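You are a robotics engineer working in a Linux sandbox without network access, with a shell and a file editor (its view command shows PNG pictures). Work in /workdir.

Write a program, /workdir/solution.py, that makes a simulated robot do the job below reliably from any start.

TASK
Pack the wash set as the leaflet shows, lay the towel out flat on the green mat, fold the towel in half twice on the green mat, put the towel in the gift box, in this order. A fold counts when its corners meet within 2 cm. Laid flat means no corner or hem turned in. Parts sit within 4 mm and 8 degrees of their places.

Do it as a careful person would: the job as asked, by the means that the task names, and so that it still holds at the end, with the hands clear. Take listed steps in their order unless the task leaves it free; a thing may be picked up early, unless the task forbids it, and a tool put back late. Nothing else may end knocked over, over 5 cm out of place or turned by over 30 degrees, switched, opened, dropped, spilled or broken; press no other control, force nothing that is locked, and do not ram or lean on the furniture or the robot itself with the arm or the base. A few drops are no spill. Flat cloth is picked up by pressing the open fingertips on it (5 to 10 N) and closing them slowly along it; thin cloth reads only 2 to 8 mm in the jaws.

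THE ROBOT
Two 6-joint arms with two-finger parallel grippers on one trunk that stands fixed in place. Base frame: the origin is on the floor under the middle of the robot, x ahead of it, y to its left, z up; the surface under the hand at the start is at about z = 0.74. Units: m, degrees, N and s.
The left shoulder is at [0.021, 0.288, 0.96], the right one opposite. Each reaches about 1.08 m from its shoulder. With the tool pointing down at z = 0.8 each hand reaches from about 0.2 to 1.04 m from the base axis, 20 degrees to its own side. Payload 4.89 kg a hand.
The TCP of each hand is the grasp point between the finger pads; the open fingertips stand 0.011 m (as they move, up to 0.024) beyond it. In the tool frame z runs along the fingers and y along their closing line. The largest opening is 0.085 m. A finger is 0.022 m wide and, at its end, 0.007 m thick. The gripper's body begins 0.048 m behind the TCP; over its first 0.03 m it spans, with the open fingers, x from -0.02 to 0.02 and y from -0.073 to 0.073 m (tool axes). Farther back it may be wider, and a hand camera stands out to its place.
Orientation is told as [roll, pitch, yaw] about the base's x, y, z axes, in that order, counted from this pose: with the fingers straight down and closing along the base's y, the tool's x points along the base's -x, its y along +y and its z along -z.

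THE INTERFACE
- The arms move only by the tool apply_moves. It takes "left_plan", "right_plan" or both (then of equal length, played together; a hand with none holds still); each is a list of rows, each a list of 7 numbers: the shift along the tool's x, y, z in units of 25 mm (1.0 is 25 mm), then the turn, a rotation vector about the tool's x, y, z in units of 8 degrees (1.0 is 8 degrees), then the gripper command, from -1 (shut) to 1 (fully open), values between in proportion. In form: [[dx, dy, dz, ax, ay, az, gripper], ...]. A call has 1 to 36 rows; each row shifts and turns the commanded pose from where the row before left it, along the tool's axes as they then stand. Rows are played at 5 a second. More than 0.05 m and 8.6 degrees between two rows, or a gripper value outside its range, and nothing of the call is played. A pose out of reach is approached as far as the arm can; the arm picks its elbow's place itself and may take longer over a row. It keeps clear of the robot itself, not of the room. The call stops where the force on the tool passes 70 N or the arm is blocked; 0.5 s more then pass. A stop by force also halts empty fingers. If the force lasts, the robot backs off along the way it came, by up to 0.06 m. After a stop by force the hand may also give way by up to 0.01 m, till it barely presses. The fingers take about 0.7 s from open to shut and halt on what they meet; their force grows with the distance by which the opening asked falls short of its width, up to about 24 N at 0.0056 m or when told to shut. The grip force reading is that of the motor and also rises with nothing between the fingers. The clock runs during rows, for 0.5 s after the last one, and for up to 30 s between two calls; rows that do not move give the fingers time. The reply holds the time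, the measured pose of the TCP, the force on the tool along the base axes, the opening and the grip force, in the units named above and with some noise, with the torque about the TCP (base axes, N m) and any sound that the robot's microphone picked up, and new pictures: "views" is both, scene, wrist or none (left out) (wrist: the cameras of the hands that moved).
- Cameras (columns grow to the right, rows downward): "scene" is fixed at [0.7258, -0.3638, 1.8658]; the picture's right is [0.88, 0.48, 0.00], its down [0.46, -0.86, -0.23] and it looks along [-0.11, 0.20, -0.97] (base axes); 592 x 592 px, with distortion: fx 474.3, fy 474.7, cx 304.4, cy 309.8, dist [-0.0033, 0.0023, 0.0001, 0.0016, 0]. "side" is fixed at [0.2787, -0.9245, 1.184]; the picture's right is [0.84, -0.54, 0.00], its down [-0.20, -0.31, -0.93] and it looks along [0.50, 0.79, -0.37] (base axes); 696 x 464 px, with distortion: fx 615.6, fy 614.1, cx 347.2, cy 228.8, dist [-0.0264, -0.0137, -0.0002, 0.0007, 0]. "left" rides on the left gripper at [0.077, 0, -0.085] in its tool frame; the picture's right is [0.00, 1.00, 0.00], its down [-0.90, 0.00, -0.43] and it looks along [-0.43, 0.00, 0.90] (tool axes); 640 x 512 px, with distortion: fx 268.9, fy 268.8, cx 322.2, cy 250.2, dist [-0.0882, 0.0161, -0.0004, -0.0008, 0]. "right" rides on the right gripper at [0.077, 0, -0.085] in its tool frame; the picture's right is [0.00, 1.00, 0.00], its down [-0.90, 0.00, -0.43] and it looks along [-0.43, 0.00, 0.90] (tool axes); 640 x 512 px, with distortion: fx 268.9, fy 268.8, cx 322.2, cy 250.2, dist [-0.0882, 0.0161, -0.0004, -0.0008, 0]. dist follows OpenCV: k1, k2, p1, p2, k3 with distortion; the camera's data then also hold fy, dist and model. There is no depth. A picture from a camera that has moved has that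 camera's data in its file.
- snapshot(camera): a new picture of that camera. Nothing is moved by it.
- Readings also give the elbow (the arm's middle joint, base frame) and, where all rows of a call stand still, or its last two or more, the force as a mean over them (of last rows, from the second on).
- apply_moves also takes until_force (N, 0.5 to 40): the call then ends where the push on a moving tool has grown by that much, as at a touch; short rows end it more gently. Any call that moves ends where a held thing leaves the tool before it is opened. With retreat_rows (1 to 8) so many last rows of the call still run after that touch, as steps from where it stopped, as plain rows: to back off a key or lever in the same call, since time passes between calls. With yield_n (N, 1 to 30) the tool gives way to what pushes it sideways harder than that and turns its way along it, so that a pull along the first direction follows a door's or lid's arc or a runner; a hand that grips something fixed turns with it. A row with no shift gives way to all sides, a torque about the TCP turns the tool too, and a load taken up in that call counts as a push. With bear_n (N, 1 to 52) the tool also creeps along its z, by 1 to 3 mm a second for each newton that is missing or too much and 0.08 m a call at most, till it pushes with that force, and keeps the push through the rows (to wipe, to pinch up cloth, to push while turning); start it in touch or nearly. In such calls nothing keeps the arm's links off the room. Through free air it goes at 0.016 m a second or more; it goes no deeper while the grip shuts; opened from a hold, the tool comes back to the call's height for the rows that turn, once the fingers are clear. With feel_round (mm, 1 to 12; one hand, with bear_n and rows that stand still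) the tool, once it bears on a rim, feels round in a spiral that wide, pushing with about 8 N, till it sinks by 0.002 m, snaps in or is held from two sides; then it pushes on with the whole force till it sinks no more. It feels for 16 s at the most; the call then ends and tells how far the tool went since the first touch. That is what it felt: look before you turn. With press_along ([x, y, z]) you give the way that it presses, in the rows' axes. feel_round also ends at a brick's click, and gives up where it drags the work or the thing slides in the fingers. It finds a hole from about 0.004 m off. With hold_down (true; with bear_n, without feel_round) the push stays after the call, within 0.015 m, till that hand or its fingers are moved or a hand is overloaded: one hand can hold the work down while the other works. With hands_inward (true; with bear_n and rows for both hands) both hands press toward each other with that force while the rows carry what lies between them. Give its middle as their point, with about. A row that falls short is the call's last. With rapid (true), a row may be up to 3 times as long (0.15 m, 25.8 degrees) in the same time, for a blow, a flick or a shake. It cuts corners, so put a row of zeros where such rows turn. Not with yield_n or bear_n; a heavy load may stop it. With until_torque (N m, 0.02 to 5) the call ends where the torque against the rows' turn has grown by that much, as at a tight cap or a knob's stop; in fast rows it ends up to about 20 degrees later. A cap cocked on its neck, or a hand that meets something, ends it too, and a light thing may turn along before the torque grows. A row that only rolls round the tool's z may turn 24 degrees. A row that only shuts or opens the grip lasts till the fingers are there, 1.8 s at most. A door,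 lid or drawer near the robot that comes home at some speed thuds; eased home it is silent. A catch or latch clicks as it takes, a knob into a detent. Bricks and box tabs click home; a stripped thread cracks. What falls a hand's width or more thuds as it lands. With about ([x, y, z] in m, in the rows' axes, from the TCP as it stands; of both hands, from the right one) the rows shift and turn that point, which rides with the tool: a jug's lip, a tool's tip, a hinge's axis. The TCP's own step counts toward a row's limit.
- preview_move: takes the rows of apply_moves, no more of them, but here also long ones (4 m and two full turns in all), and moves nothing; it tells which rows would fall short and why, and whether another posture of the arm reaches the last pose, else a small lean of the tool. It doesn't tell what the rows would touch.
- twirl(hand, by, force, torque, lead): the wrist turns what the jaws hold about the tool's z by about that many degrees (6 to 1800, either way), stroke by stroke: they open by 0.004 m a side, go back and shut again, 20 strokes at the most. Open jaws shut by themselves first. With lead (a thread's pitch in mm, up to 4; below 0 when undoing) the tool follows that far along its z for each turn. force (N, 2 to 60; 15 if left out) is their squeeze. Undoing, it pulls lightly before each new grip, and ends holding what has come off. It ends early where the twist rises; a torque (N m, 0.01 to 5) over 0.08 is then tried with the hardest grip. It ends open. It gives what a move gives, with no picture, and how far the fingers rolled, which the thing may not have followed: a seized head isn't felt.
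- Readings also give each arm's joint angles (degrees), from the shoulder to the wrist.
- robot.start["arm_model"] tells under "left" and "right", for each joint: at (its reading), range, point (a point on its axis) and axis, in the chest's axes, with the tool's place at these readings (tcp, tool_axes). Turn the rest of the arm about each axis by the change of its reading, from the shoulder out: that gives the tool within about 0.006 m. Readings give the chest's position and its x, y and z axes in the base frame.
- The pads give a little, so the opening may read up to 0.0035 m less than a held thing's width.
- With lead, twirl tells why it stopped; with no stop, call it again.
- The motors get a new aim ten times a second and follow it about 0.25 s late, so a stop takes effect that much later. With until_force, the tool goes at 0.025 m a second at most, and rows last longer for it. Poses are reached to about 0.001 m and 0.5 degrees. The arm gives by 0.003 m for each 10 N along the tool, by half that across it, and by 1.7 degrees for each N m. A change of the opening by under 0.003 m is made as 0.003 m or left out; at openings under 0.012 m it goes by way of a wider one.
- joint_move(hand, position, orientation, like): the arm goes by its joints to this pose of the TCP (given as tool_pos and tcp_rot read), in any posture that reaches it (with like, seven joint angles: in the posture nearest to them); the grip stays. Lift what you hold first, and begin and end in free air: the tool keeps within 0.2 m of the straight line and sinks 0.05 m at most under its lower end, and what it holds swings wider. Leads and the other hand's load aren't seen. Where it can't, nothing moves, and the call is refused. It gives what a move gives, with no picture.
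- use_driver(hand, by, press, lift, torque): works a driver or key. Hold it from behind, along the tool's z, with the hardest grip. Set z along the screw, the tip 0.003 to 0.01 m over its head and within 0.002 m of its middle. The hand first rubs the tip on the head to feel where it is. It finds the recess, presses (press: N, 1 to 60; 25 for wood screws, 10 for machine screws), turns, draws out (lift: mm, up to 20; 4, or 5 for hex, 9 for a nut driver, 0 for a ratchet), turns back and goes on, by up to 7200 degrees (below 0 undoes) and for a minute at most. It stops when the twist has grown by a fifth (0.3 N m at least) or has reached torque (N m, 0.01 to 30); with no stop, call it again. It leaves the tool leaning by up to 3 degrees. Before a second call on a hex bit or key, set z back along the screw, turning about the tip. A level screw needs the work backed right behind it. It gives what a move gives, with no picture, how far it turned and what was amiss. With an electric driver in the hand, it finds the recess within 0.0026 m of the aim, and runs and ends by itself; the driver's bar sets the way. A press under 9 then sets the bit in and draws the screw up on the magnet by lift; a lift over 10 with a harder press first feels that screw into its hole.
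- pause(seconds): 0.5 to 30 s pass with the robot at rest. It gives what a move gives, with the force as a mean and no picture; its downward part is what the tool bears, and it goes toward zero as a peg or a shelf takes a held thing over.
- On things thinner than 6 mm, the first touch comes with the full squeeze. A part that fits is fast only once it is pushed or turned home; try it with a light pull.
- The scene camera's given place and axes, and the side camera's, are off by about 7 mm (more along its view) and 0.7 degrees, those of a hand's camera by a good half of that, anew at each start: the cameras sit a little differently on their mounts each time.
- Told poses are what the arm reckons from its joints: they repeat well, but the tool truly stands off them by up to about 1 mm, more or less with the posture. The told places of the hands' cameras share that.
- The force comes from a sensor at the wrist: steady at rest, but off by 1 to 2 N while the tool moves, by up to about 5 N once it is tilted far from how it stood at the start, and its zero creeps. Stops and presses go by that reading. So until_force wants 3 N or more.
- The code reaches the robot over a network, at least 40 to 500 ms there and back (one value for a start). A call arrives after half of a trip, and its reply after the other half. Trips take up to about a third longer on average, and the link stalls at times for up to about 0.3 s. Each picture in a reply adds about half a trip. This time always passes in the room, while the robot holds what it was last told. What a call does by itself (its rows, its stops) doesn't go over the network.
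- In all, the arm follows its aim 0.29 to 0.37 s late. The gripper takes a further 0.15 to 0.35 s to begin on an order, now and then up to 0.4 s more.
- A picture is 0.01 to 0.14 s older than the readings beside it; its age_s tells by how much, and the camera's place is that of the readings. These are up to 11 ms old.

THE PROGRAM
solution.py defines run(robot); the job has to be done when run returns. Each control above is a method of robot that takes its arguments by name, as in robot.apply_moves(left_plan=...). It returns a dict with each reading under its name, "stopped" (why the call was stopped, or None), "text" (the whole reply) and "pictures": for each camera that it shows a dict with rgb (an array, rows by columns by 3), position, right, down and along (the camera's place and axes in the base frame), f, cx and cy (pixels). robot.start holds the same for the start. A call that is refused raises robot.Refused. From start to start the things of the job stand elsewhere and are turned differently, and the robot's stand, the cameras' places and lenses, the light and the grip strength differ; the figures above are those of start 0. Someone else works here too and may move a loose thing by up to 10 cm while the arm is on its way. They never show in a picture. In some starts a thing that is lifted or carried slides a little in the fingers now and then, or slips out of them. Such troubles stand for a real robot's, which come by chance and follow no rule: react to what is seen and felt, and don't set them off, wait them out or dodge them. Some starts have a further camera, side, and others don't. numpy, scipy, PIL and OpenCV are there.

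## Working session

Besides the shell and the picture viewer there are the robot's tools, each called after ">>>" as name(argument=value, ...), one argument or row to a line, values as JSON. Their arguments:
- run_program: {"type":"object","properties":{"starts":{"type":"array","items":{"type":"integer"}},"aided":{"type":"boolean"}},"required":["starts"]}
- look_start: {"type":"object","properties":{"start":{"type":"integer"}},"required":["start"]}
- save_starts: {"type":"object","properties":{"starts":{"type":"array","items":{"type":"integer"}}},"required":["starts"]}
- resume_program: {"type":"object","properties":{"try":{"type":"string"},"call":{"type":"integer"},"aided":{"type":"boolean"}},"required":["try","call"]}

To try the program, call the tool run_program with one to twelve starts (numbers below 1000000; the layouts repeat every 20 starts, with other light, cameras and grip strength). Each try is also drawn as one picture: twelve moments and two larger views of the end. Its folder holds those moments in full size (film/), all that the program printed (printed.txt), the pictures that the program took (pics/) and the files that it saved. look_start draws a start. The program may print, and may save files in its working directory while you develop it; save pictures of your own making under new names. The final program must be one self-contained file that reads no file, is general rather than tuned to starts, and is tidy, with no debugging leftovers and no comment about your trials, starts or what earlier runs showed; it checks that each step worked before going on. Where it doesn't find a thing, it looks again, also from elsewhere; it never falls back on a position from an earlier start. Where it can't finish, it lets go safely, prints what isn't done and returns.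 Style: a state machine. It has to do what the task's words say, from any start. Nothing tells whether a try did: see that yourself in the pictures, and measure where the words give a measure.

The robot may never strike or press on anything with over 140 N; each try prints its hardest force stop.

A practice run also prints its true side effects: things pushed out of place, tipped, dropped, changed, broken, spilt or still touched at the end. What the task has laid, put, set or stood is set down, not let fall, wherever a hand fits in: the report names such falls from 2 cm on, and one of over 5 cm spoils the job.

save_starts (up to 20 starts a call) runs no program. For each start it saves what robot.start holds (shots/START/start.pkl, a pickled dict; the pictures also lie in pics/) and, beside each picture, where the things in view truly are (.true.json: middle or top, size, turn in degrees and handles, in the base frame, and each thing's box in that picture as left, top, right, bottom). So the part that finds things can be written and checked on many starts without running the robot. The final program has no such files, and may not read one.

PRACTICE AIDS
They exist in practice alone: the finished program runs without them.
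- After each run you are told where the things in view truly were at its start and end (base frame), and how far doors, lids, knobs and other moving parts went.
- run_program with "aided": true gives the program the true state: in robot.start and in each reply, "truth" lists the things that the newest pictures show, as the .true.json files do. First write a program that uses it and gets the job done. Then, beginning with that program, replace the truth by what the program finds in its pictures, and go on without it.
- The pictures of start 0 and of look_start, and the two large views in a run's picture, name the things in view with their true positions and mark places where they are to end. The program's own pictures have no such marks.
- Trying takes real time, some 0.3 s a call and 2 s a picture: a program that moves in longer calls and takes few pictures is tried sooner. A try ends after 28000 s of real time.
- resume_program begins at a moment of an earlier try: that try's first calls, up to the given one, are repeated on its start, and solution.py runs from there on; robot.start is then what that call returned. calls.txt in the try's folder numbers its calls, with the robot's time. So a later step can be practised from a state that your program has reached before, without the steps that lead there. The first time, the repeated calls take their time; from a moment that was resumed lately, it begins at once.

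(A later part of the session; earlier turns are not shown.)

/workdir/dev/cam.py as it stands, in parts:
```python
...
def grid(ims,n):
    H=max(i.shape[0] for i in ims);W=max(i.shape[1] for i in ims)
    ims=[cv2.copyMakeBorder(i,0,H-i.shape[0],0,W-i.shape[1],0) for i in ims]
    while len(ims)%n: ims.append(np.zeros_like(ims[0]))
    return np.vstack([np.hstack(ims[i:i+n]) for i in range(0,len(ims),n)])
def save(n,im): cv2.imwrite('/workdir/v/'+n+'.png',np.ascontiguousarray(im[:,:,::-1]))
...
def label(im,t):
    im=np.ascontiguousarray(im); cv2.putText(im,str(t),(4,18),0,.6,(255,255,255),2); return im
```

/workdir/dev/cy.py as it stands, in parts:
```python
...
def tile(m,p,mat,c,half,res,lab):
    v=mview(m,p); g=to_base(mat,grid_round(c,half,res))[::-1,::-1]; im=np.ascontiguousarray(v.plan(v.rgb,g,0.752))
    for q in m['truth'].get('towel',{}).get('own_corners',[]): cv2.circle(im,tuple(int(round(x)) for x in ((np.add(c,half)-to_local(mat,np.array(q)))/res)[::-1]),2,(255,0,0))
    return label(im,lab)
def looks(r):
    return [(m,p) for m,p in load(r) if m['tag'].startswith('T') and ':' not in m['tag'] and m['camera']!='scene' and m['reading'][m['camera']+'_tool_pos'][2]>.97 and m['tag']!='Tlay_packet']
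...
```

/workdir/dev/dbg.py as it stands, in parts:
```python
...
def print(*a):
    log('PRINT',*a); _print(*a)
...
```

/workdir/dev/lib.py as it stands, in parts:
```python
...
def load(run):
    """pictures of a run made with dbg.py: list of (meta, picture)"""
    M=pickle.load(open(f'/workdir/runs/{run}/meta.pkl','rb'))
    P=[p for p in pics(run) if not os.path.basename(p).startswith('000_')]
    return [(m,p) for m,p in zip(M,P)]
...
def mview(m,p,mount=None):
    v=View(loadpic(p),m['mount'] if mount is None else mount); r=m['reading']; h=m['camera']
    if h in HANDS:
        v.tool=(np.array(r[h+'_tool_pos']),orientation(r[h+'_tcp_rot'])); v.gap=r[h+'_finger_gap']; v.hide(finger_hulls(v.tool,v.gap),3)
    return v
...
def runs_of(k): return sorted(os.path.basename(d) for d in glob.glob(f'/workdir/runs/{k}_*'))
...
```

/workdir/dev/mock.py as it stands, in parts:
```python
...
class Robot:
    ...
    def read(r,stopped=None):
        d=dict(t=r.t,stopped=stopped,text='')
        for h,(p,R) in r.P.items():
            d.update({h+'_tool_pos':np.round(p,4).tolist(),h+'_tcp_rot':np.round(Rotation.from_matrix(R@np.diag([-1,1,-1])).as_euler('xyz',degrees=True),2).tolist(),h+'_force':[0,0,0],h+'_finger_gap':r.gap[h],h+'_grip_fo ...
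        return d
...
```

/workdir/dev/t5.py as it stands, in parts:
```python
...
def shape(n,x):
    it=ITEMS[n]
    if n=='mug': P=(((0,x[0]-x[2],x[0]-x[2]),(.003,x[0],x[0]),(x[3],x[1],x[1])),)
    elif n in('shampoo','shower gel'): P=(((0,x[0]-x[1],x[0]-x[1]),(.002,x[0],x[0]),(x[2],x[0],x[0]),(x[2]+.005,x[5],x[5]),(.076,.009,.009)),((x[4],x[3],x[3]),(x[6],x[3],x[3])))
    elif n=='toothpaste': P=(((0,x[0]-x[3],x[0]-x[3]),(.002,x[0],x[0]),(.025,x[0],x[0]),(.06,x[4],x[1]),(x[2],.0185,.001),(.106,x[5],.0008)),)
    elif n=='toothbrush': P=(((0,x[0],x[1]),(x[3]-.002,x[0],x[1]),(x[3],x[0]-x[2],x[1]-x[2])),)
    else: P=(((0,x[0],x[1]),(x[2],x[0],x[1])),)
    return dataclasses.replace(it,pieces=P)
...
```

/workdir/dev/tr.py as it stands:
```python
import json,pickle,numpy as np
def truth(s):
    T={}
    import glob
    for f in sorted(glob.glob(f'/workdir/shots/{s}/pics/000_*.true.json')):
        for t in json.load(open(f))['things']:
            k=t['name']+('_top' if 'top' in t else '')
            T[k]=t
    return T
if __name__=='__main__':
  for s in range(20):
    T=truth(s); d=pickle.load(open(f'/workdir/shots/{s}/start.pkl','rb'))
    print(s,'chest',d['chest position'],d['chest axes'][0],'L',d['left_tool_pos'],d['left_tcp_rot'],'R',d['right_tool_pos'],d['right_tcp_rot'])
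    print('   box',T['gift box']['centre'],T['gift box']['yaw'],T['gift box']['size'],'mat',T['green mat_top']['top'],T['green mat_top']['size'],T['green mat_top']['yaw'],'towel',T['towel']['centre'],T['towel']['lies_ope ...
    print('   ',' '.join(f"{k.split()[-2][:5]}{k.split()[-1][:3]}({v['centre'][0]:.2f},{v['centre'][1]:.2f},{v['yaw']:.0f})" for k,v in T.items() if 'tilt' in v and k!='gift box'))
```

>>> run_program(
  starts=[0,1,2,5,7,8,9,10,12,14,16,17],
  aided=true,
)

```text
start 0: the program ran to its end; ended at 508 s after 222 calls; force stops 0; side effects: none; picture: runs/018_start0/film.png
truly, at the start (base frame, m): tooth mug middle [0.62, -0.503, 0.785], turned -72.0 degrees; shampoo bottle middle [0.649, -0.417, 0.786], turned 130.0 degrees; shower gel bottle middle [0.771, -0.551, 0.786], turned -139.0 degrees; toothpaste tube middle [0.59, -0.313, 0.793], turned 129.0 degrees; travel toothbrush middle [0.639, -0.353, 0.797], turned -66.0 degrees; guest soap middle [0.636, -0.257, 0.773], turned 0.0 degrees; floss pack middle [0.585, -0.167, 0.769], turned 69.0 degrees; towel middle [0.763, 0.457, 0.759], its own corners [[0.733, 0.541, 0.745], [0.813, 0.446, 0.742], [0.751, 0.326, 0.743], [0.667, 0.498, 0.744]], 35% lying open; green mat top [0.77, 0.105, 0.742], turned -90.0 degrees; gift box top [0.825, -0.218, 0.744], turned -90.0 degrees; gift box middle [0.825, -0.28, 0.76], turned -90.0 degrees
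truly, at the end (base frame, m): tooth mug middle [0.62, -0.503, 0.785], turned -72.0 degrees; shampoo bottle middle [0.649, -0.417, 0.786], turned 130.0 degrees; shower gel bottle middle [0.771, -0.551, 0.786], turned -139.0 degrees; toothpaste tube middle [0.59, -0.313, 0.793], turned 129.0 degrees; travel toothbrush middle [0.639, -0.353, 0.797], turned -66.0 degrees; guest soap middle [0.636, -0.257, 0.773], turned 0.0 degrees; floss pack middle [0.585, -0.167, 0.769], turned 69.0 degrees; towel middle [0.893, 0.136, 0.752], its own corners [[0.921, -0.034, 0.779], [0.803, 0.165, 0.758], [0.856, 0.312, 0.756], [0.956, 0.235, 0.745]], 49% lying open; green mat top [0.77, 0.105, 0.742], turned -90.0 degrees; gift box top [0.825, -0.218, 0.744], turned -90.0 degrees
Stopped: could not lay the towel flat. Not done: lay the towel flat, fold the towel twice, put the towel in the gift box.
drag*6 spread*15

start 1: the program ran to its end; ended at 558 s after 200 calls; force stops 0; side effects: none; picture: runs/018_start1/film.png
truly, at the start (base frame, m): tooth mug middle [0.572, -0.392, 0.785], turned -103.0 degrees; shampoo bottle middle [0.54, -0.22, 0.786], turned 53.0 degrees; shower gel bottle middle [0.577, -0.323, 0.786], turned 8.0 degrees; toothpaste tube middle [0.601, -0.193, 0.793], turned -7.0 degrees; travel toothbrush middle [0.633, -0.353, 0.797], turned -88.0 degrees; guest soap middle [0.609, -0.511, 0.773], turned 16.0 degrees; floss pack middle [0.622, -0.27, 0.769], turned -4.0 degrees; towel middle [0.742, 0.375, 0.758], its own corners [[0.744, 0.464, 0.744], [0.793, 0.35, 0.742], [0.681, 0.243, 0.745], [0.665, 0.439, 0.744]], 37% lying open; green mat top [0.72, 0.105, 0.742], turned -90.0 degrees; gift box top [0.775, -0.218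, 0.744], turned -90.0 degrees; gift box middle [0.775, -0.28, 0.76], turned -90.0 degrees
truly, at the end (base frame, m): tooth mug middle [0.572, -0.392, 0.785], turned -103.0 degrees; shampoo bottle middle [0.54, -0.22, 0.786], turned 53.0 degrees; shower gel bottle middle [0.577, -0.323, 0.786], turned 8.0 degrees; toothpaste tube middle [0.601, -0.193, 0.793], turned -7.0 degrees; travel toothbrush middle [0.633, -0.353, 0.797], turned -88.0 degrees; guest soap middle [0.609, -0.511, 0.773], turned 16.0 degrees; floss pack middle [0.622, -0.27, 0.769], turned -4.0 degrees; towel middle [0.775, -0.215, 0.756], its own corners [[0.704, -0.284, 0.748], [0.701, -0.285, 0.754], [0.7, -0.282, 0.76], [0.715, -0.289, 0.77]], 26% lying open; green mat top [0.72, 0.105, 0.742], turned -90.0 degrees; gift box top [0.775, -0.213, 0.744], turned -90.0 degrees
drag*4 spread*5 fold_first*2 draw_near*2 fold_second*2 slide_out*2 check_overhang*2 take_packet*2 lay_packet*2 check_packet*2

start 2: the program ran to its end; ended at 594 s after 204 calls; force stops 0; side effects: ws shampoo on the floor; picture: runs/018_start2/film.png
truly, at the start (base frame, m): tooth mug middle [0.671, -0.368, 0.785], turned 72.0 degrees; shampoo bottle middle [0.669, -0.066, 0.786], turned -80.0 degrees; shower gel bottle middle [0.66, -0.228, 0.786], turned -23.0 degrees; toothpaste tube middle [0.719, -0.14, 0.793], turned 104.0 degrees; travel toothbrush middle [0.694, -0.276, 0.797], turned -84.0 degrees; guest soap middle [0.649, -0.148, 0.773], turned -60.0 degrees; floss pack middle [0.722, -0.214, 0.769], turned -32.0 degrees; towel middle [0.803, 0.422, 0.759], its own corners [[0.814, 0.511, 0.744], [0.844, 0.391, 0.742], [0.729, 0.309, 0.745], [0.732, 0.508, 0.743]],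 37% lying open; green mat top [0.82, 0.155, 0.742], turned -90.0 degrees; gift box top [0.875, -0.168, 0.744], turned -90.0 degrees; gift box middle [0.875, -0.23, 0.76], turned -90.0 degrees
truly, at the end (base frame, m): tooth mug middle [0.671, -0.368, 0.785], turned 72.0 degrees; shampoo bottle middle [0.709, -0.13, 0.016], turned 80.0 degrees; shower gel bottle middle [0.66, -0.228, 0.786], turned -23.0 degrees; toothpaste tube middle [0.719, -0.14, 0.793], turned 103.0 degrees; travel toothbrush middle [0.694, -0.276, 0.797], turned -84.0 degrees; guest soap middle [0.649, -0.148, 0.773], turned -60.0 degrees; floss pack middle [0.722, -0.214, 0.769], turned -32.0 degrees; towel middle [0.876, -0.171, 0.756], its own corners [[0.816, -0.239, 0.769], [0.799, -0.237, 0.765], [0.801, -0.241, 0.747], [0.801, -0.23, 0.748]], 27% lying open; green mat top [0.82, 0.155, 0.742], turned -90.0 degrees; gift box top [0.875, -0.168, 0.744], turned -90.0 degrees
drag*6 spread*4 fold_first*2 draw_near*2 fold_second*2 slide_out*2 check_overhang*2 take_packet*2 lay_packet*2 check_packet*2

start 5: the program ran to its end; ended at 440 s after 164 calls; force stops 0; side effects: none; picture: runs/018_start5/film.png
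truly, at the start (base frame, m): tooth mug middle [0.623, -0.402, 0.785], turned -177.0 degrees; shampoo bottle middle [0.664, -0.189, 0.786], turned 11.0 degrees; shower gel bottle middle [0.744, -0.547, 0.786], turned -156.0 degrees; toothpaste tube middle [0.706, -0.131, 0.793], turned -45.0 degrees; travel toothbrush middle [0.686, -0.241, 0.797], turned -74.0 degrees; guest soap middle [0.661, -0.317, 0.773], turned -68.0 degrees; floss pack middle [0.713, -0.413, 0.769], turned -167.0 degrees; towel middle [0.786, 0.403, 0.759], its own corners [[0.785, 0.491, 0.744], [0.837, 0.38, 0.742], [0.737, 0.278, 0.745], [0.708, 0.461, 0.744]], 36% lying open; green mat top [0.82, 0.105, 0.742], turned -90.0 degrees; gift box top [0.875, -0.218, 0.744], turned -90.0 degrees; gift box middle [0.875, -0.28, 0.76], turned -90.0 degrees
truly, at the end (base frame, m): tooth mug middle [0.623, -0.402, 0.785], turned -177.0 degrees; shampoo bottle middle [0.664, -0.189, 0.786], turned 11.0 degrees; shower gel bottle middle [0.744, -0.547, 0.786], turned -156.0 degrees; toothpaste tube middle [0.706, -0.131, 0.793], turned -45.0 degrees; travel toothbrush middle [0.686, -0.241, 0.797], turned -74.0 degrees; guest soap middle [0.661, -0.317, 0.773], turned -68.0 degrees; floss pack middle [0.713, -0.413, 0.769], turned -167.0 degrees; towel middle [0.872, -0.219, 0.756], its own corners [[0.794, -0.285, 0.757], [0.797, -0.287, 0.751], [0.804, -0.283, 0.747], [0.806, -0.284, 0.765]], 27% lying open; green mat top [0.82, 0.105, 0.742], turned -90.0 degrees; gift box top [0.875, -0.218, 0.744], turned -90.0 degrees
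drag*2 spread*3 fold_first*2 draw_near*2 fold_second*2 slide_out*2 check_overhang*2 take_packet*2 lay_packet*2 check_packet*2

start 7: the program ran to its end; ended at 487 s after 171 calls; force stops 0; side effects: none; picture: runs/018_start7/film.png
truly, at the start (base frame, m): tooth mug middle [0.616, -0.329, 0.785], turned 85.0 degrees; shampoo bottle middle [0.601, -0.022, 0.786], turned 101.0 degrees; shower gel bottle middle [0.685, -0.39, 0.786], turned 63.0 degrees; toothpaste tube middle [0.624, -0.189, 0.793], turned -125.0 degrees; travel toothbrush middle [0.586, -0.135, 0.797], turned -113.0 degrees; guest soap middle [0.644, -0.086, 0.773], turned 86.0 degrees; floss pack middle [0.654, -0.023, 0.769], turned -61.0 degrees; towel middle [0.784, 0.524, 0.758], its own corners [[0.738, 0.604, 0.745], [0.835, 0.525, 0.742], [0.785, 0.388, 0.745], [0.68, 0.556, 0.743]], 36% lying open; green mat top [0.77, 0.205, 0.742], turned -90.0 degrees; gift box top [0.825, -0.118, 0.744], turned -90.0 degrees; gift box middle [0.825, -0.18, 0.76], turned -90.0 degrees
truly, at the end (base frame, m): tooth mug middle [0.616, -0.329, 0.785], turned 85.0 degrees; shampoo bottle middle [0.601, -0.022, 0.786], turned 101.0 degrees; shower gel bottle middle [0.685, -0.39, 0.786], turned 63.0 degrees; toothpaste tube middle [0.624, -0.189, 0.793], turned -125.0 degrees; travel toothbrush middle [0.586, -0.135, 0.797], turned -113.0 degrees; guest soap middle [0.644, -0.086, 0.773], turned 86.0 degrees; floss pack middle [0.654, -0.023, 0.769], turned -61.0 degrees; towel middle [0.822, -0.115, 0.756], its own corners [[0.755, -0.186, 0.748], [0.75, -0.184, 0.754], [0.742, -0.175, 0.758], [0.756, -0.185, 0.767]], 27% lying open; green mat top [0.77, 0.205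, 0.742], turned -90.0 degrees; gift box top [0.825, -0.118, 0.744], turned -90.0 degrees
drag*2 spread*4 fold_first*2 draw_near*2 fold_second*2 slide_out*2 check_overhang*2 take_packet*2 lay_packet*2 check_packet*2

start 8: the program ran to its end; ended at 496 s after 190 calls; force stops 1, the hardest at 70 N; side effects: none; picture: runs/018_start8/film.png
truly, at the start (base frame, m): tooth mug middle [0.761, -0.538, 0.785], turned 99.0 degrees; shampoo bottle middle [0.741, -0.417, 0.786], turned 61.0 degrees; shower gel bottle middle [0.675, -0.169, 0.786], turned 28.0 degrees; toothpaste tube middle [0.758, -0.309, 0.793], turned -45.0 degrees; travel toothbrush middle [0.738, -0.358, 0.797], turned -80.0 degrees; guest soap middle [0.754, -0.189, 0.773], turned -118.0 degrees; floss pack middle [0.688, -0.269, 0.769], turned -97.0 degrees; towel middle [0.915, 0.367, 0.757], its own corners [[0.931, 0.455, 0.743], [0.957, 0.333, 0.743], [0.829, 0.259, 0.743], [0.856, 0.445, 0.744]], 37% lying open; green mat top [0.87, 0.055, 0.742], turned -90.0 degrees; gift box top [0.925, -0.268, 0.744], turned -90.0 degrees; gift box middle [0.925, -0.33, 0.76], turned -90.0 degrees
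truly, at the end (base frame, m): tooth mug middle [0.761, -0.538, 0.785], turned 99.0 degrees; shampoo bottle middle [0.741, -0.417, 0.786], turned 61.0 degrees; shower gel bottle middle [0.675, -0.169, 0.786], turned 28.0 degrees; toothpaste tube middle [0.758, -0.309, 0.793], turned -45.0 degrees; travel toothbrush middle [0.738, -0.358, 0.797], turned -80.0 degrees; guest soap middle [0.754, -0.189, 0.773], turned -118.0 degrees; floss pack middle [0.688, -0.269, 0.769], turned -97.0 degrees; towel middle [0.922, -0.267, 0.757], its own corners [[0.862, -0.337, 0.768], [0.851, -0.33, 0.747], [0.851, -0.338, 0.753], [0.843, -0.334, 0.758]], 25% lying open; green mat top [0.87, 0.055, 0.742], turned -90.0 degrees; gift box top [0.925, -0.268, 0.744], turned -90.0 degrees
drag*5 spread*4 fold_first*2 draw_near*2 fold_second*2 slide_out*2 check_overhang*2 take_packet*2 lay_packet*2 check_packet*2

start 9: the program ran to its end; ended at 447 s after 166 calls; force stops 0; side effects: none; picture: runs/018_start9/film.png
truly, at the start (base frame, m): tooth mug middle [0.651, -0.5, 0.785], turned -124.0 degrees; shampoo bottle middle [0.614, -0.181, 0.786], turned -1.0 degrees; shower gel bottle middle [0.65, -0.424, 0.786], turned 74.0 degrees; toothpaste tube middle [0.636, -0.259, 0.793], turned 7.0 degrees; travel toothbrush middle [0.664, -0.344, 0.797], turned -105.0 degrees; guest soap middle [0.612, -0.316, 0.773], turned -79.0 degrees; floss pack middle [0.563, -0.175, 0.769], turned 88.0 degrees; towel middle [0.742, 0.357, 0.757], its own corners [[0.73, 0.445, 0.744], [0.798, 0.341, 0.743], [0.687, 0.219, 0.745], [0.655, 0.413, 0.743]], 37% lying open; green mat top [0.77, 0.055, 0.742], turned -90.0 degrees; gift box top [0.825, -0.268, 0.744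], turned -90.0 degrees; gift box middle [0.825, -0.33, 0.76], turned -90.0 degrees; leaflet middle [1.079, -0.238, 0.873], turned -97.0 degrees
truly, at the end (base frame, m): tooth mug middle [0.651, -0.5, 0.785], turned -124.0 degrees; shampoo bottle middle [0.614, -0.181, 0.786], turned -1.0 degrees; shower gel bottle middle [0.65, -0.424, 0.786], turned 74.0 degrees; toothpaste tube middle [0.637, -0.259, 0.793], turned 10.0 degrees; travel toothbrush middle [0.664, -0.344, 0.797], turned -105.0 degrees; guest soap middle [0.612, -0.316, 0.773], turned -79.0 degrees; floss pack middle [0.563, -0.175, 0.769], turned 88.0 degrees; towel middle [0.827, -0.269, 0.757], its own corners [[0.754, -0.334, 0.763], [0.77, -0.337, 0.747], [0.763, -0.339, 0.753], [0.74, -0.336, 0.753]], 28% lying open; green mat top [0.77, 0.055, 0.742], turned -90.0 degrees; gift box top [0.825, -0.268, 0.744], turned -90.0 degrees
drag*2 spread*4 fold_first*2 draw_near*2 fold_second*2 slide_out*2 check_overhang*2 take_packet*2 lay_packet*2 check_packet*2

start 10: the program ran to its end; ended at 673 s after 233 calls; force stops 0; side effects: none; picture: runs/018_start10/film.png
truly, at the start (base frame, m): tooth mug middle [0.539, -0.594, 0.785], turned -151.0 degrees; shampoo bottle middle [0.567, -0.229, 0.786], turned -111.0 degrees; shower gel bottle middle [0.515, -0.516, 0.786], turned 114.0 degrees; toothpaste tube middle [0.565, -0.458, 0.793], turned 6.0 degrees; travel toothbrush middle [0.572, -0.418, 0.797], turned -90.0 degrees; guest soap middle [0.495, -0.367, 0.773], turned 89.0 degrees; floss pack middle [0.551, -0.332, 0.769], turned -15.0 degrees; towel middle [0.699, 0.331, 0.757], its own corners [[0.663, 0.415, 0.744], [0.757, 0.329, 0.742], [0.693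, 0.193, 0.745], [0.589, 0.366, 0.744]], 37% lying open; green mat top [0.67, 0.005, 0.742], turned -90.0 degrees; gift box top [0.725, -0.318, 0.744], turned -90.0 degrees; gift box middle [0.725, -0.38, 0.76], turned -90.0 degrees
truly, at the end (base frame, m): tooth mug middle [0.539, -0.594, 0.785], turned -151.0 degrees; shampoo bottle middle [0.567, -0.229, 0.786], turned -111.0 degrees; shower gel bottle middle [0.515, -0.516, 0.786], turned 114.0 degrees; toothpaste tube middle [0.565, -0.458, 0.793], turned 6.0 degrees; travel toothbrush middle [0.572, -0.418, 0.797], turned -90.0 degrees; guest soap middle [0.495, -0.367, 0.773], turned 89.0 degrees; floss pack middle [0.551, -0.332, 0.769], turned -15.0 degrees; towel middle [0.723, -0.314, 0.757], its own corners [[0.653, -0.385, 0.751], [0.647, -0.379, 0.754], [0.645, -0.373, 0.759], [0.66, -0.383, 0.774]], 26% lying open; green mat top [0.67, 0.005, 0.742], turned -90.0 degrees; gift box top [0.725, -0.318, 0.744], turned -90.0 degrees
drag*5 spread*6 fold_first*2 draw_near*2 fold_second*2 slide_out*2 check_overhang*4 take_packet*4 lay_packet*2 check_packet*2 fetch*2

start 12: the program ran to its end; ended at 845 s after 221 calls; force stops 0; side effects: ws shampoo on the floor; ws brush on the floor; picture: runs/018_start12/film.png
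truly, at the start (base frame, m): tooth mug middle [0.515, -0.485, 0.785], turned 53.0 degrees; shampoo bottle middle [0.541, -0.285, 0.786], turned 13.0 degrees; shower gel bottle middle [0.53, -0.218, 0.786], turned -157.0 degrees; toothpaste tube middle [0.645, -0.541, 0.793], turned -22.0 degrees; travel toothbrush middle [0.561, -0.347, 0.797], turned -106.0 degrees; guest soap middle [0.539, -0.415, 0.773], turned 179.0 degrees; floss pack middle [0.51, -0.347, 0.769], turned -149.0 degrees; towel middle [0.652, 0.308, 0.758], its own corners [[0.646, 0.398, 0.744], [0.705, 0.29, 0.742], [0.589, 0.168, 0.745], [0.57, 0.365, 0.744]], 37% lying open; green mat top [0.67, 0.055, 0.742], turned -90.0 degrees; gift box top [0.725, -0.268, 0.744], turned -90.0 degrees; gift box middle [0.725, -0.33, 0.76], turned -90.0 degrees
truly, at the end (base frame, m): tooth mug middle [0.515, -0.485, 0.785], turned 53.0 degrees; shampoo bottle middle [0.073, -0.338, 0.016], turned -121.0 degrees; shower gel bottle middle [0.507, -0.396, 0.756], turned -118.0 degrees; toothpaste tube middle [0.645, -0.541, 0.793], turned -22.0 degrees; travel toothbrush middle [0.322, -0.193, 0.008], turned -15.0 degrees; guest soap middle [0.485, -0.43, 0.773], turned -171.0 degrees; floss pack middle [0.165, -0.004, 0.064], turned 171.0 degrees; towel middle [0.674, 0.018, 0.747], its own corners [[0.826, 0.161, 0.75], [0.818, -0.128, 0.766], [0.529, -0.109, 0.77], [0.53, 0.167, 0.745]], 94% lying open; green mat top [0.67, 0.055, 0.742], turned -90.0 degrees; gift box top [0.667, -0.222, 0.745], turned 180.0 degrees
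Stopped: could not lay the towel flat. Not done: lay the towel flat, fold the towel twice, put the towel in the gift box.
drag*4 spread*15 slide_out*2 check_overhang*3 take_packet*2 fetch*2

start 14: the program ran to its end; ended at 475 s after 173 calls; force stops 0; side effects: none; picture: runs/018_start14/film.png
truly, at the start (base frame, m): tooth mug middle [0.695, -0.58, 0.785], turned 9.0 degrees; shampoo bottle middle [0.676, -0.471, 0.786], turned 70.0 degrees; shower gel bottle middle [0.656, -0.201, 0.786], turned -176.0 degrees; toothpaste tube middle [0.711, -0.295, 0.793], turned 126.0 degrees; travel toothbrush middle [0.735, -0.412, 0.797], turned -74.0 degrees; guest soap middle [0.688, -0.361, 0.773], turned 112.0 degrees; floss pack middle [0.66, -0.262, 0.769], turned -84.0 degrees; towel middle [0.852, 0.294, 0.758], its own corners [[0.854, 0.385, 0.744], [0.904, 0.27, 0.743], [0.781, 0.162, 0.745], [0.776, 0.355, 0.743]], 38% lying open; green mat top [0.82, 0.005, 0.742], turned -90.0 degrees; gift box top [0.875, -0.318, 0.744], turned -90.0 degrees
truly, at the end (base frame, m): tooth mug middle [0.695, -0.58, 0.785], turned 9.0 degrees; shampoo bottle middle [0.676, -0.471, 0.786], turned 70.0 degrees; shower gel bottle middle [0.656, -0.201, 0.786], turned -176.0 degrees; toothpaste tube middle [0.713, -0.295, 0.793], turned 118.0 degrees; travel toothbrush middle [0.735, -0.412, 0.797], turned -74.0 degrees; guest soap middle [0.688, -0.361, 0.773], turned 112.0 degrees; floss pack middle [0.66, -0.262, 0.769], turned -84.0 degrees; towel middle [0.873, -0.316, 0.757], its own corners [[0.79, -0.383, 0.755], [0.803, -0.382, 0.751], [0.807, -0.374, 0.747], [0.804, -0.389, 0.761]], 26% lying open; green mat top [0.82, 0.005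, 0.742], turned -90.0 degrees; gift box top [0.875, -0.318, 0.744], turned -90.0 degrees
drag*2 spread*4 fold_first*2 draw_near*2 fold_second*2 slide_out*2 check_overhang*2 take_packet*2 lay_packet*2 check_packet*2

start 16: the program ran to its end; ended at 688 s after 256 calls; force stops 0; side effects: none; picture: runs/018_start16/film.png
truly, at the start (base frame, m): tooth mug middle [0.55, -0.498, 0.785], turned 36.0 degrees; shampoo bottle middle [0.576, -0.127, 0.786], turned -149.0 degrees; shower gel bottle middle [0.547, -0.401, 0.786], turned 29.0 degrees; toothpaste tube middle [0.545, -0.267, 0.793], turned 180.0 degrees; travel toothbrush middle [0.485, -0.279, 0.797], turned -78.0 degrees; guest soap middle [0.511, -0.139, 0.773], turned 179.0 degrees; floss pack middle [0.537, -0.203, 0.769], turned 75.0 degrees; towel middle [0.685, 0.378, 0.758], its own corners [[0.651, 0.461, 0.745], [0.74, 0.37, 0.742], [0.677, 0.244, 0.745], [0.591, 0.413, 0.743]], 36% lying open; green mat top [0.67, 0.105, 0.742], turned -90.0 degrees; gift box top [0.725, -0.218, 0.744], turned -90.0 degrees; gift box middle [0.725, -0.28, 0.76], turned -90.0 degrees
truly, at the end (base frame, m): tooth mug middle [0.55, -0.498, 0.785], turned 36.0 degrees; shampoo bottle middle [0.576, -0.127, 0.786], turned -149.0 degrees; shower gel bottle middle [0.547, -0.401, 0.786], turned 29.0 degrees; toothpaste tube middle [0.545, -0.267, 0.793], turned 180.0 degrees; travel toothbrush middle [0.485, -0.279, 0.797], turned -78.0 degrees; guest soap middle [0.511, -0.139, 0.773], turned 179.0 degrees; floss pack middle [0.537, -0.203, 0.769], turned 75.0 degrees; towel middle [0.721, -0.214, 0.756], its own corners [[0.647, -0.284, 0.762], [0.643, -0.279, 0.752],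 [0.646, -0.275, 0.747], [0.661, -0.288, 0.765]], 26% lying open; green mat top [0.67, 0.105, 0.742], turned -90.0 degrees; gift box top [0.725, -0.218, 0.744], turned -90.0 degrees
drag*9 spread*7 fold_first*2 draw_near*2 fold_second*2 slide_out*2 check_overhang*2 take_packet*2 lay_packet*2 check_packet*2 fetch*2

start 17: the program ran to its end; ended at 591 s after 191 calls; force stops 0; side effects: none; picture: runs/018_start17/film.png
truly, at the start (base frame, m): tooth mug middle [0.711, -0.363, 0.785], turned -103.0 degrees; shampoo bottle middle [0.606, -0.044, 0.786], turned 89.0 degrees; shower gel bottle middle [0.65, -0.266, 0.786], turned -64.0 degrees; toothpaste tube middle [0.708, -0.048, 0.793], turned -15.0 degrees; travel toothbrush middle [0.729, -0.119, 0.797], turned -94.0 degrees; guest soap middle [0.645, -0.14, 0.773], turned -131.0 degrees; floss pack middle [0.712, -0.174, 0.769], turned -56.0 degrees; towel middle [0.831, 0.468, 0.757], its own corners [[0.787, 0.55, 0.745], [0.888, 0.472, 0.742], [0.821, 0.318, 0.745], [0.72, 0.495, 0.744]], 39% lying open; green mat top [0.82, 0.205, 0.742], turned -90.0 degrees; gift box top [0.875, -0.118, 0.744], turned -90.0 degrees
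truly, at the end (base frame, m): tooth mug middle [0.711, -0.363, 0.785], turned -103.0 degrees; shampoo bottle middle [0.606, -0.044, 0.786], turned 89.0 degrees; shower gel bottle middle [0.65, -0.266, 0.786], turned -64.0 degrees; toothpaste tube middle [0.708, -0.048, 0.793], turned -15.0 degrees; travel toothbrush middle [0.689, -0.063, 0.748], turned 57.0 degrees; guest soap middle [0.644, -0.14, 0.773], turned -130.0 degrees; floss pack middle [0.712, -0.174, 0.769], turned -56.0 degrees; towel middle [0.886, -0.119, 0.757], its own corners [[0.817, -0.188, 0.766], [0.821, -0.185, 0.747], [0.817, -0.189, 0.753], [0.802, -0.181, 0.754]], 27% lying open; green mat top [0.82, 0.205, 0.742], turned -90.0 degrees; gift box top [0.887, -0.12, 0.744], turned -91.0 degrees
drag*2 spread*6 fold_first*2 draw_near*2 fold_second*2 slide_out*2 check_overhang*2 take_packet*2 lay_packet*3 check_packet*2
```

```bash
cd /workdir/dev; python3 cy.py 018 grip2 run; for s in 10 12; do echo == $s; grep -A9 "STATE take_packet" ../runs/018_start$s/log.txt | grep "take_packet\|convey" | cut -c1-250 | sed 's/l p=.* r p=/r p=/' | head -14; done; grep -B3 -A2 "70 N\|passed\|blocked" ../runs/018_start8/log.txt | cut -c1-330 | head
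```

```text
 0 R 0,-1 L 4,-7 |F2 0,-1 -1,-4 -7,5 =11 |box 3,-3 3,-3 3,10 =13/20 at -1,2 grip2=0.045 run=0.095
 1 R 0,-2 L 4,-5 |F2 -1,-2 3,0 5,11 =14 |box 1,-6 4,-5 10,10 =18/21 at -2,-1 grip2=0.065 run=0.11
 1 R -1,0 L -1,-6 |F2 0,0 -3,-3 3,11 =15 |box 1,-3 -2,-4 5,11 =17/25 at 0,3 grip2=0.045 run=0.095
 2 R 5,-3 L 8,-9 |F2 5,-3 3,-8 -5,4 =14 |box 4,-6 5,-8 0,5 =14/18 at -2,0 grip2=0.045 run=0.11
 2 R 8,0 L 1,-7 |F2 9,1 1,-4 4,14 =18 |box 11,0 7,-2 9,15 =17/27 at 1,-3 grip2=0.045 run=0.11
 5 R -3,-6 L 7,-11 |F2 -3,-6 0,-7 -10,-1 =12 |box -1,-10 -1,-11 -5,-2 =11/19 at -3,0 grip2=0.065 run=0.11
 5 R 1,-5 L 5,-10 |F2 1,-4 0,-7 -6,2 =11 |box 4,-7 2,-10 1,2 =12/18 at -3,-1 grip2=0.045 run=0.095
 7 R -4,1 L -6,-8 |F2 -4,1 -1,9 4,17 =18 |box -6,-4 -3,1 4,11 =18/21 at -2,5 grip2=0.065 run=0.11
 7 R -6,-2 L -8,-5 |F2 -4,-3 -13,-15 -3,0 =20 |box -2,-5 -11,-13 -1,1 =17/20 at -3,3 grip2=0.045 run=0.11
 8 R -1,1 L -2,-4 |F2 -1,1 -3,-5 2,9 =15 |box 1,-2 0,-3 7,12 =17/22 at 0,4 grip2=0.045 run=0.095
 8 R 7,4 L 1,-1 |F2 9,4 1,-15 4,5 =21 |box 8,0 4,-8 7,11 =19/25 at -3,1 grip2=0.065 run=0.095
 9 R -2,-3 L 4,-8 |F2 -1,-3 0,-12 -2,-6 =12 |box 1,-8 5,-13 7,-4 =14/18 at -2,5 grip2=0.065 run=0.095
 9 R 0,-3 L 7,-10 |F2 1,-3 0,-23 -10,-10 =23 |box 2,-7 -1,-30 -3,-16 =30/31 at 2,-1 grip2=0.065 run=0.11
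10 R -7,-2 L -4,-7 |F2 -7,-1 -7,-6 -1,2 =10 |box -5,-5 -8,-8 2,5 =16/17 at -2,6 grip2=0.045 run=0.11
10 R -9,-3 L -9,-4 |F2 -8,-3 -13,-2 -6,9 =13 |box -6,-6 -12,-8 -2,7 =18/24 at -2,4 grip2=0.065 run=0.11
12 R 9,0 L 0,-4 |F2 10,1 4,-6 8,12 =18 |box 10,-3 7,-5 10,11 =16/23 at -4,2 grip2=0.065 run=0.11
14 R -5,-6 L 9,-10 |F2 -5,-6 -5,-1 -12,4 =13 |box -2,-10 -3,-9 -5,2 =12/19 at -2,2 grip2=0.065 run=0.11
14 R 7,2 L -1,-2 |F2 7,2 10,-9 13,5 =14 |box 8,-4 9,-17 15,-3 =19/21 at -2,2 grip2=0.065 run=0.11
16 R 1,-1 L 7,-9 |F2 1,-2 -4,-11 -7,0 =12 |box 4,-4 2,-7 3,6 =13/19 at -5,3 grip2=0.045 run=0.095
16 R 5,0 L -1,-5 |F2 4,0 4,-3 4,9 =12 |box 4,-3 9,1 13,15 =20/27 at -4,4 grip2=0.045 run=0.095
17 R 0,-9 L 13,-12 |F2 1,-8 -3,-13 -17,-7 =18 |box 3,-12 -1,-15 -10,-9 =15/22 at -2,1 grip2=0.045 run=0.11
17 R 2,-2 L -2,-6 |F2 3,-2 -4,-16 2,0 =17 |box 4,-4 -4,-19 3,-4 =19/21 at 11,-1 grip2=0.065 run=0.095
== 10
STATE take_packet None
  [take_packet] t=171.1/418 r p=[0.426, -0.0634, 0.887] r=[45.2, 0.0, -91.0] F=[0.0, 0.3, -2.0] gap=0.0848 gf=0.1 
  [take_packet] t=173.0/419 r p=[0.4256, -0.0635, 0.7563] r=[48.1, -0.1, -91.1] F=[-0.2, 0.6, -2.1] gap=0.0848 gf=0.0 
  [take_packet] t=175.8/421 r p=[0.4027, -0.0637, 0.9167] r=[48.0, -0.1, -91.0] F=[-0.7, 0.2, -2.8] gap=0.0848 gf=0.1 
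STATE take_packet None
  [take_packet] t=185.6/429 r p=[0.427, -0.0637, 0.8881] r=[44.8, -0.1, -90.9] F=[0.0, 0.6, -2.3] gap=0.0848 gf=0.1 
  [take_packet] t=187.6/431 r p=[0.4257, -0.0635, 0.7507] r=[47.0, 0.1, -91.0] F=[-0.6, 0.9, -1.7] gap=0.0848 gf=0.0 
  [take_packet] t=190.2/432 r p=[0.466, -0.0644, 0.7504] r=[47.0, 0.1, -90.6] F=[-0.8, 0.5, -2.5] gap=0.0848 gf=0.1 
  [take_packet] t=197.1/450 r p=[0.4336, -0.064, 0.7691] r=[40.0, 0.2, -90.8] F=[1.5, 0.4, 2.1] gap=0.0109 gf=19.2 
  [convey] t=200.9/477 r p=[0.5365, -0.0645, 0.9549] r=[45.0, -0.3, -90.7] F=[-0.2, 0.8, -2.3] gap=0.0104 gf=18.1 
  [convey] t=204.6/497 r p=[0.7023, -0.3163, 0.9557] r=[44.8, 0.2, -90.0] F=[-0.7, 0.3, -2.4] gap=0.0104 gf=17.1 
STATE take_packet None
  [take_packet] t=622.1/1456 r p=[0.4263, -0.0641, 0.8875] r=[44.8, -0.1, -91.0] F=[0.5, -0.2, -2.0] gap=0.0851 gf=0.0 
  [take_packet] t=624.1/1457 r p=[0.4245, -0.0643, 0.7555] r=[47.7, -0.3, -91.2] F=[-0.1, 0.3, -1.8] gap=0.0851 gf=0.0 
== 12
STATE take_packet None
  [take_packet] t=238.3/612 r p=[0.4267, -0.0408, 0.8881] r=[45.1, 0.0, -80.9] F=[2.5, 1.4, -1.7] gap=0.0851 gf=0.1 
  [take_packet] t=240.4/615 r p=[0.4256, -0.041, 0.7584] r=[47.8, -0.1, -80.9] F=[2.0, 0.8, -1.1] gap=0.0851 gf=0.0 
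  [take_packet] t=243.2/619 r p=[0.4035, -0.0443, 0.9181] r=[47.8, -0.1, -80.9] F=[2.7, 1.4, -1.8] gap=0.0851 gf=0.1 
STATE take_packet None
  [take_packet] t=253.6/633 r p=[0.427, -0.0397, 0.8871] r=[45.0, 0.0, -81.1] F=[1.7, 1.1, -0.7] gap=0.0851 gf=0.0 
  [take_packet] t=255.7/636 r p=[0.4263, -0.0398, 0.7532] r=[47.1, 0.4, -81.1] F=[2.5, 2.5, -1.3] gap=0.0851 gf=0.0 
  [take_packet] t=258.3/639 r p=[0.4652, -0.0351, 0.7497] r=[46.8, -0.3, -80.6] F=[3.0, 0.7, -2.7] gap=0.0851 gf=0.0 
  [take_packet] t=264.8/668 r p=[0.4344, -0.0388, 0.7694] r=[40.3, -0.2, -80.8] F=[4.4, 2.4, 4.5] gap=0.0099 gf=33.3 
  [convey] t=268.6/681 r p=[0.5363, -0.024, 0.9531] r=[44.7, 0.0, -81.0] F=[1.9, 1.3, -2.2] gap=0.0096 gf=31.6 
  [convey] t=272.4/689 r p=[0.6963, -0.2673, 0.9561] r=[45.0, 0.0, -90.0] F=[2.8, 1.2, -1.3] gap=0.0096 gf=31.0 
  [fetch] t=238.6/605 r p=[0.9252, -0.2595, 0.7826] r=[-0.1, 0.1, -90.4] F=[-0.7, -0.3, 2.6] gap=0.0356 gf=0.1 stopped in row 15 (right hand): the force on the tool changed by as much as was asked; the commanded pose now lies on the row's line, as far along as the tool got
  [gather] t=247.5/663 r p=[0.925, -0.2596, 0.7825] r=[-0.2, 0.4, -90.4] F=[-0.4, -0.2, 4.4] gap=0.0048 gf=8.4 
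  [fetch] t=255.2/686 r p=[0.8255, 0.1143, 0.7963] r=[6.8, 4.2, -89.7] F=[0.2, -0.3, 0.4] gap=0.0048 gf=7.6 
  [let_go] t=256.3/688 r p=[0.8262, 0.1139, 0.7962] r=[7.0, 4.2, -89.6] F=[0.0, -0.3, -0.2] gap=0.0448 gf=0.1 stopped in row 3 (right hand): the force on the tool passed its limit at 70 N (the readings are from after the stop); the commanded pose is now the measured one
  [fetch] t=258.5/691 r p=[0.8248, 0.1126, 0.9494] r=[7.1, 4.2, -89.6] F=[0.2, -0.1, -0.1] gap=0.0452 gf=0.1 
STATE judge_towel None
```

View /workdir/v/a.png

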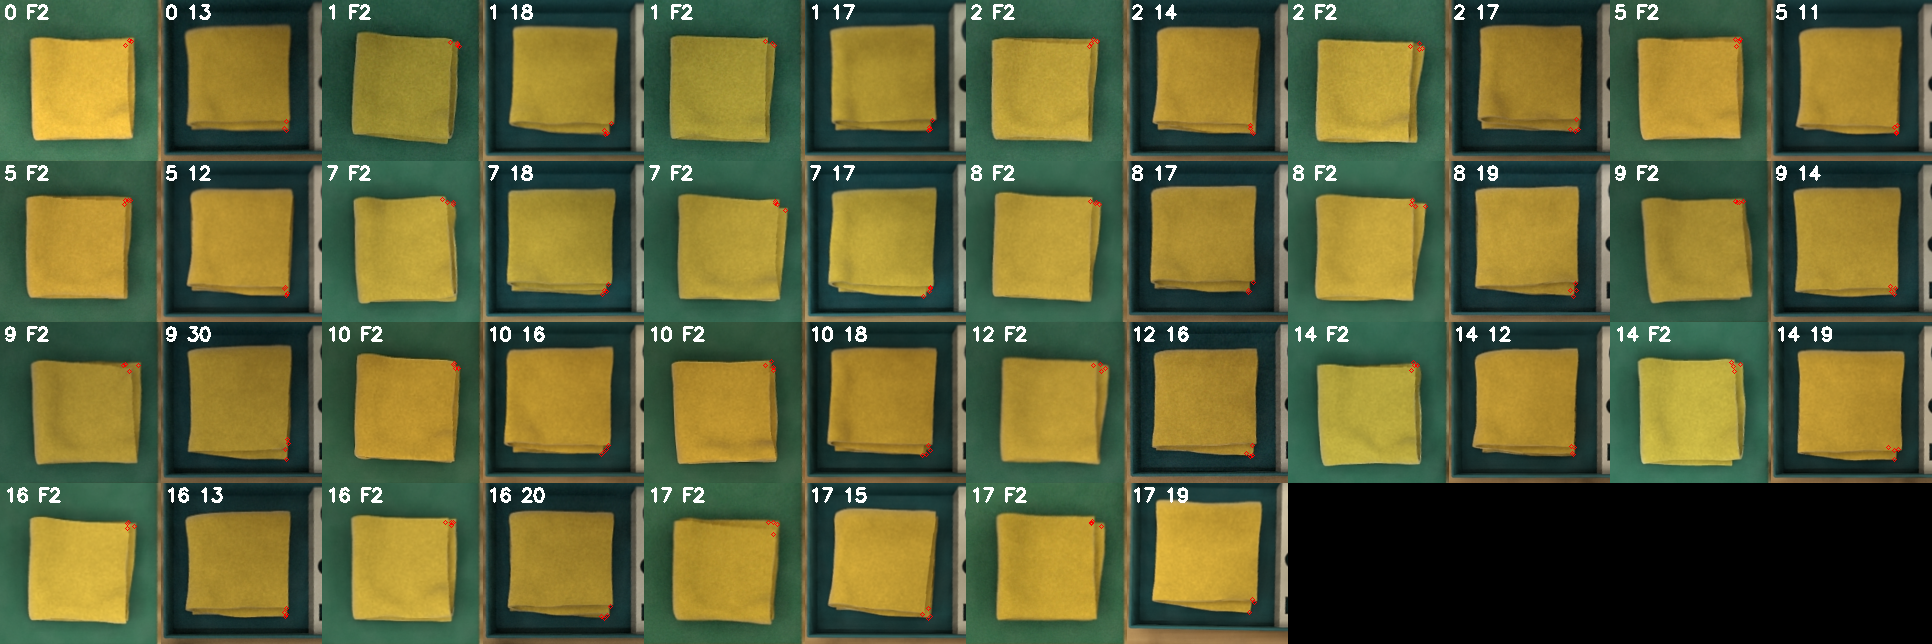

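```bash
cd /workdir/dev; cat > moved.py <<'E'
from lib import *
for r in sorted(runs_of(sys.argv[1]),key=lambda r:int(r.split('start')[1])):
    last={}; out=[]; prev=''
    for i,(m,p) in enumerate(load(r)):
        for k,t in m['truth'].items():
            if k in('towel',) or (len(sys.argv)>2 and 'box' not in k): continue
            c=np.array(t.get('centre',t.get('top')))
            if k in last and np.linalg.norm(c-last[k])>.004: out.append(f'{i+1}:{m["tag"]} t={m["reading"]["t"]:.0f} {k} {np.round((c-last[k])*1000)}')
            last[k]=c
    if out: print(r,*out[:7],sep='\n   ')
E
python3 moved.py 018; python3 cy.py 018 seq 12
```

```text
018_start1
   39:Tdrag t=343 gift box_top [0. 5. 0.]
   39:Tdrag t=343 gift box [0. 5. 0.]
018_start2
   39:Tdrag t=372 shampoo bottle [-4.  0.  0.]
   41:Tdrag t=390 shampoo bottle [  44.  -64. -770.]
018_start12
   43:Tspread t=516 gift box_top [19. 20.  1.]
   43:Tspread t=516 gift box [11. 20.  1.]
   46:Tspread t=589 gift box_top [11.  9.  0.]
   46:Tspread t=589 gift box [10.  9.  0.]
   49:Tspread t=666 gift box_top [13.  7.  1.]
   49:Tspread t=666 gift box [9. 8. 0.]
   52:Tspread t=711 shampoo bottle [-468.  -53. -770.]
018_start17
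   26:Tcheck_packet t=209 travel toothbrush [-40.  56. -49.]
   42:Tspread t=438 gift box_top [12. -2.  0.]
   42:Tspread t=438 gift box [11. -2.  0.]
```

View /workdir/v/a.png

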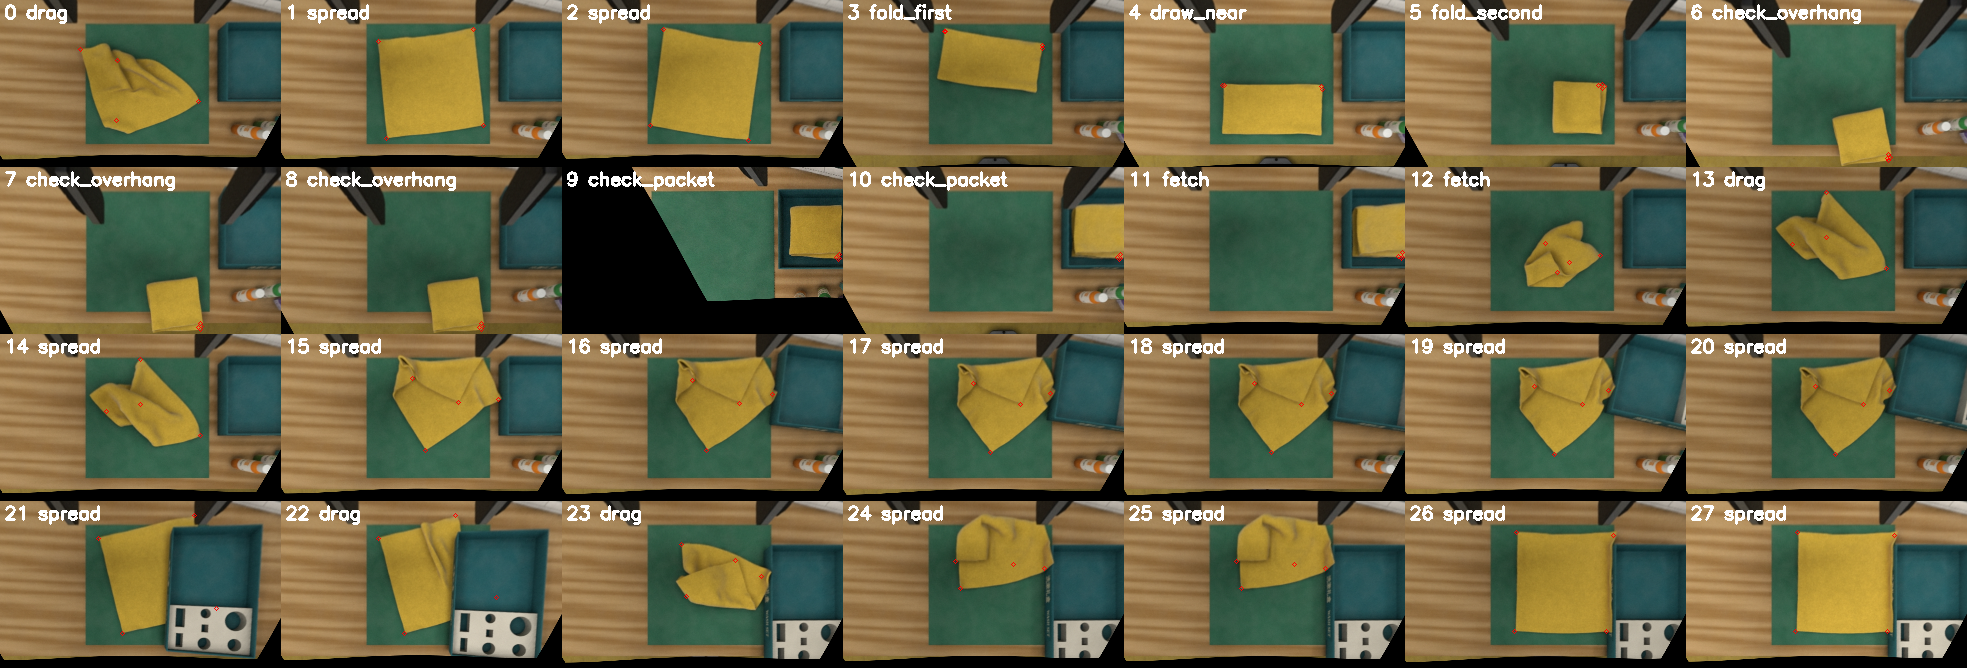

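```bash
cd /workdir/dev; python3 - <<'E'
from cy import *
R=[];R2=[]
for r in sorted(runs_of('018'),key=lambda r:int(r.split('start')[1])):
    s=int(r.split('start')[1]); mat=np.array([*truth(s%20)['green mat_top']['top'][:2],0])
    log=open(f'/workdir/runs/{r}/log.txt').read().split('\n'); P_=eval([l for l in log if l.startswith('PARAM')][1][6:])
    g=[[x for x in log[i:i+6] if 'gather' in x][0].split('gap=')[1][:6] for i,l in enumerate(log) if l.startswith('STATE fetch')]
    seq=''.join(l[6] if l[6:10] in('drag','spre') else '|' if 'fold_first' in l else 'F' if 'fetch' in l else '' for l in log if l.startswith('STATE'))
    print(s,P_['fw'],P_['ff'],g,seq)
    L=looks(r); R.append(tile(*[x for x in L if x[0]['tag']=='Tfetch'][-1],mat,(0,0),(.2,.2),.0025,f'{s}'))
    if s in(0,9):
        for m,p in [x for x in load(r) if ':pre' in x[0]['tag']][:3]: R2.append(label(cv2.resize(mview(m,p).rgb,(640,512)),m['tag']+m['camera']))
a=grid(R,12); b=grid(R2,3); a=cv2.resize(a,(b.shape[1],a.shape[0]*b.shape[1]//a.shape[1])); save('a',np.vstack([a,b]))
E
```

```text
0 0.036 4.5 ['0.004 '] dss|Fsdddddssssssssssss
1 0.036 2 ['0.0036'] dds|Fssddss|
2 0.026 2 ['0.0068'] dds|Fssdddds|
5 0.036 2 ['0.0053'] ds|Fdss|
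7 0.036 4.5 ['0.0068'] ds|Fsdss|
8 0.036 4.5 ['0.0048'] dds|Fdddsss|
9 0.036 2 ['0.0056'] ds|Fdsss|
10 0.026 4.5 ['0.0072', '0.0061'] ds|FFssddddsss|
12 0.026 4.5 ['0.0 gf', '0.0051'] dss|FFdssssssssddsssss
14 0.026 4.5 ['0.0073'] ds|Fdsss|
16 0.026 2 ['0.0 gf', '0.0047'] dds|FFsdddssddsddss|
17 0.036 4.5 ['0.0044'] ds|Fssdsss|
```

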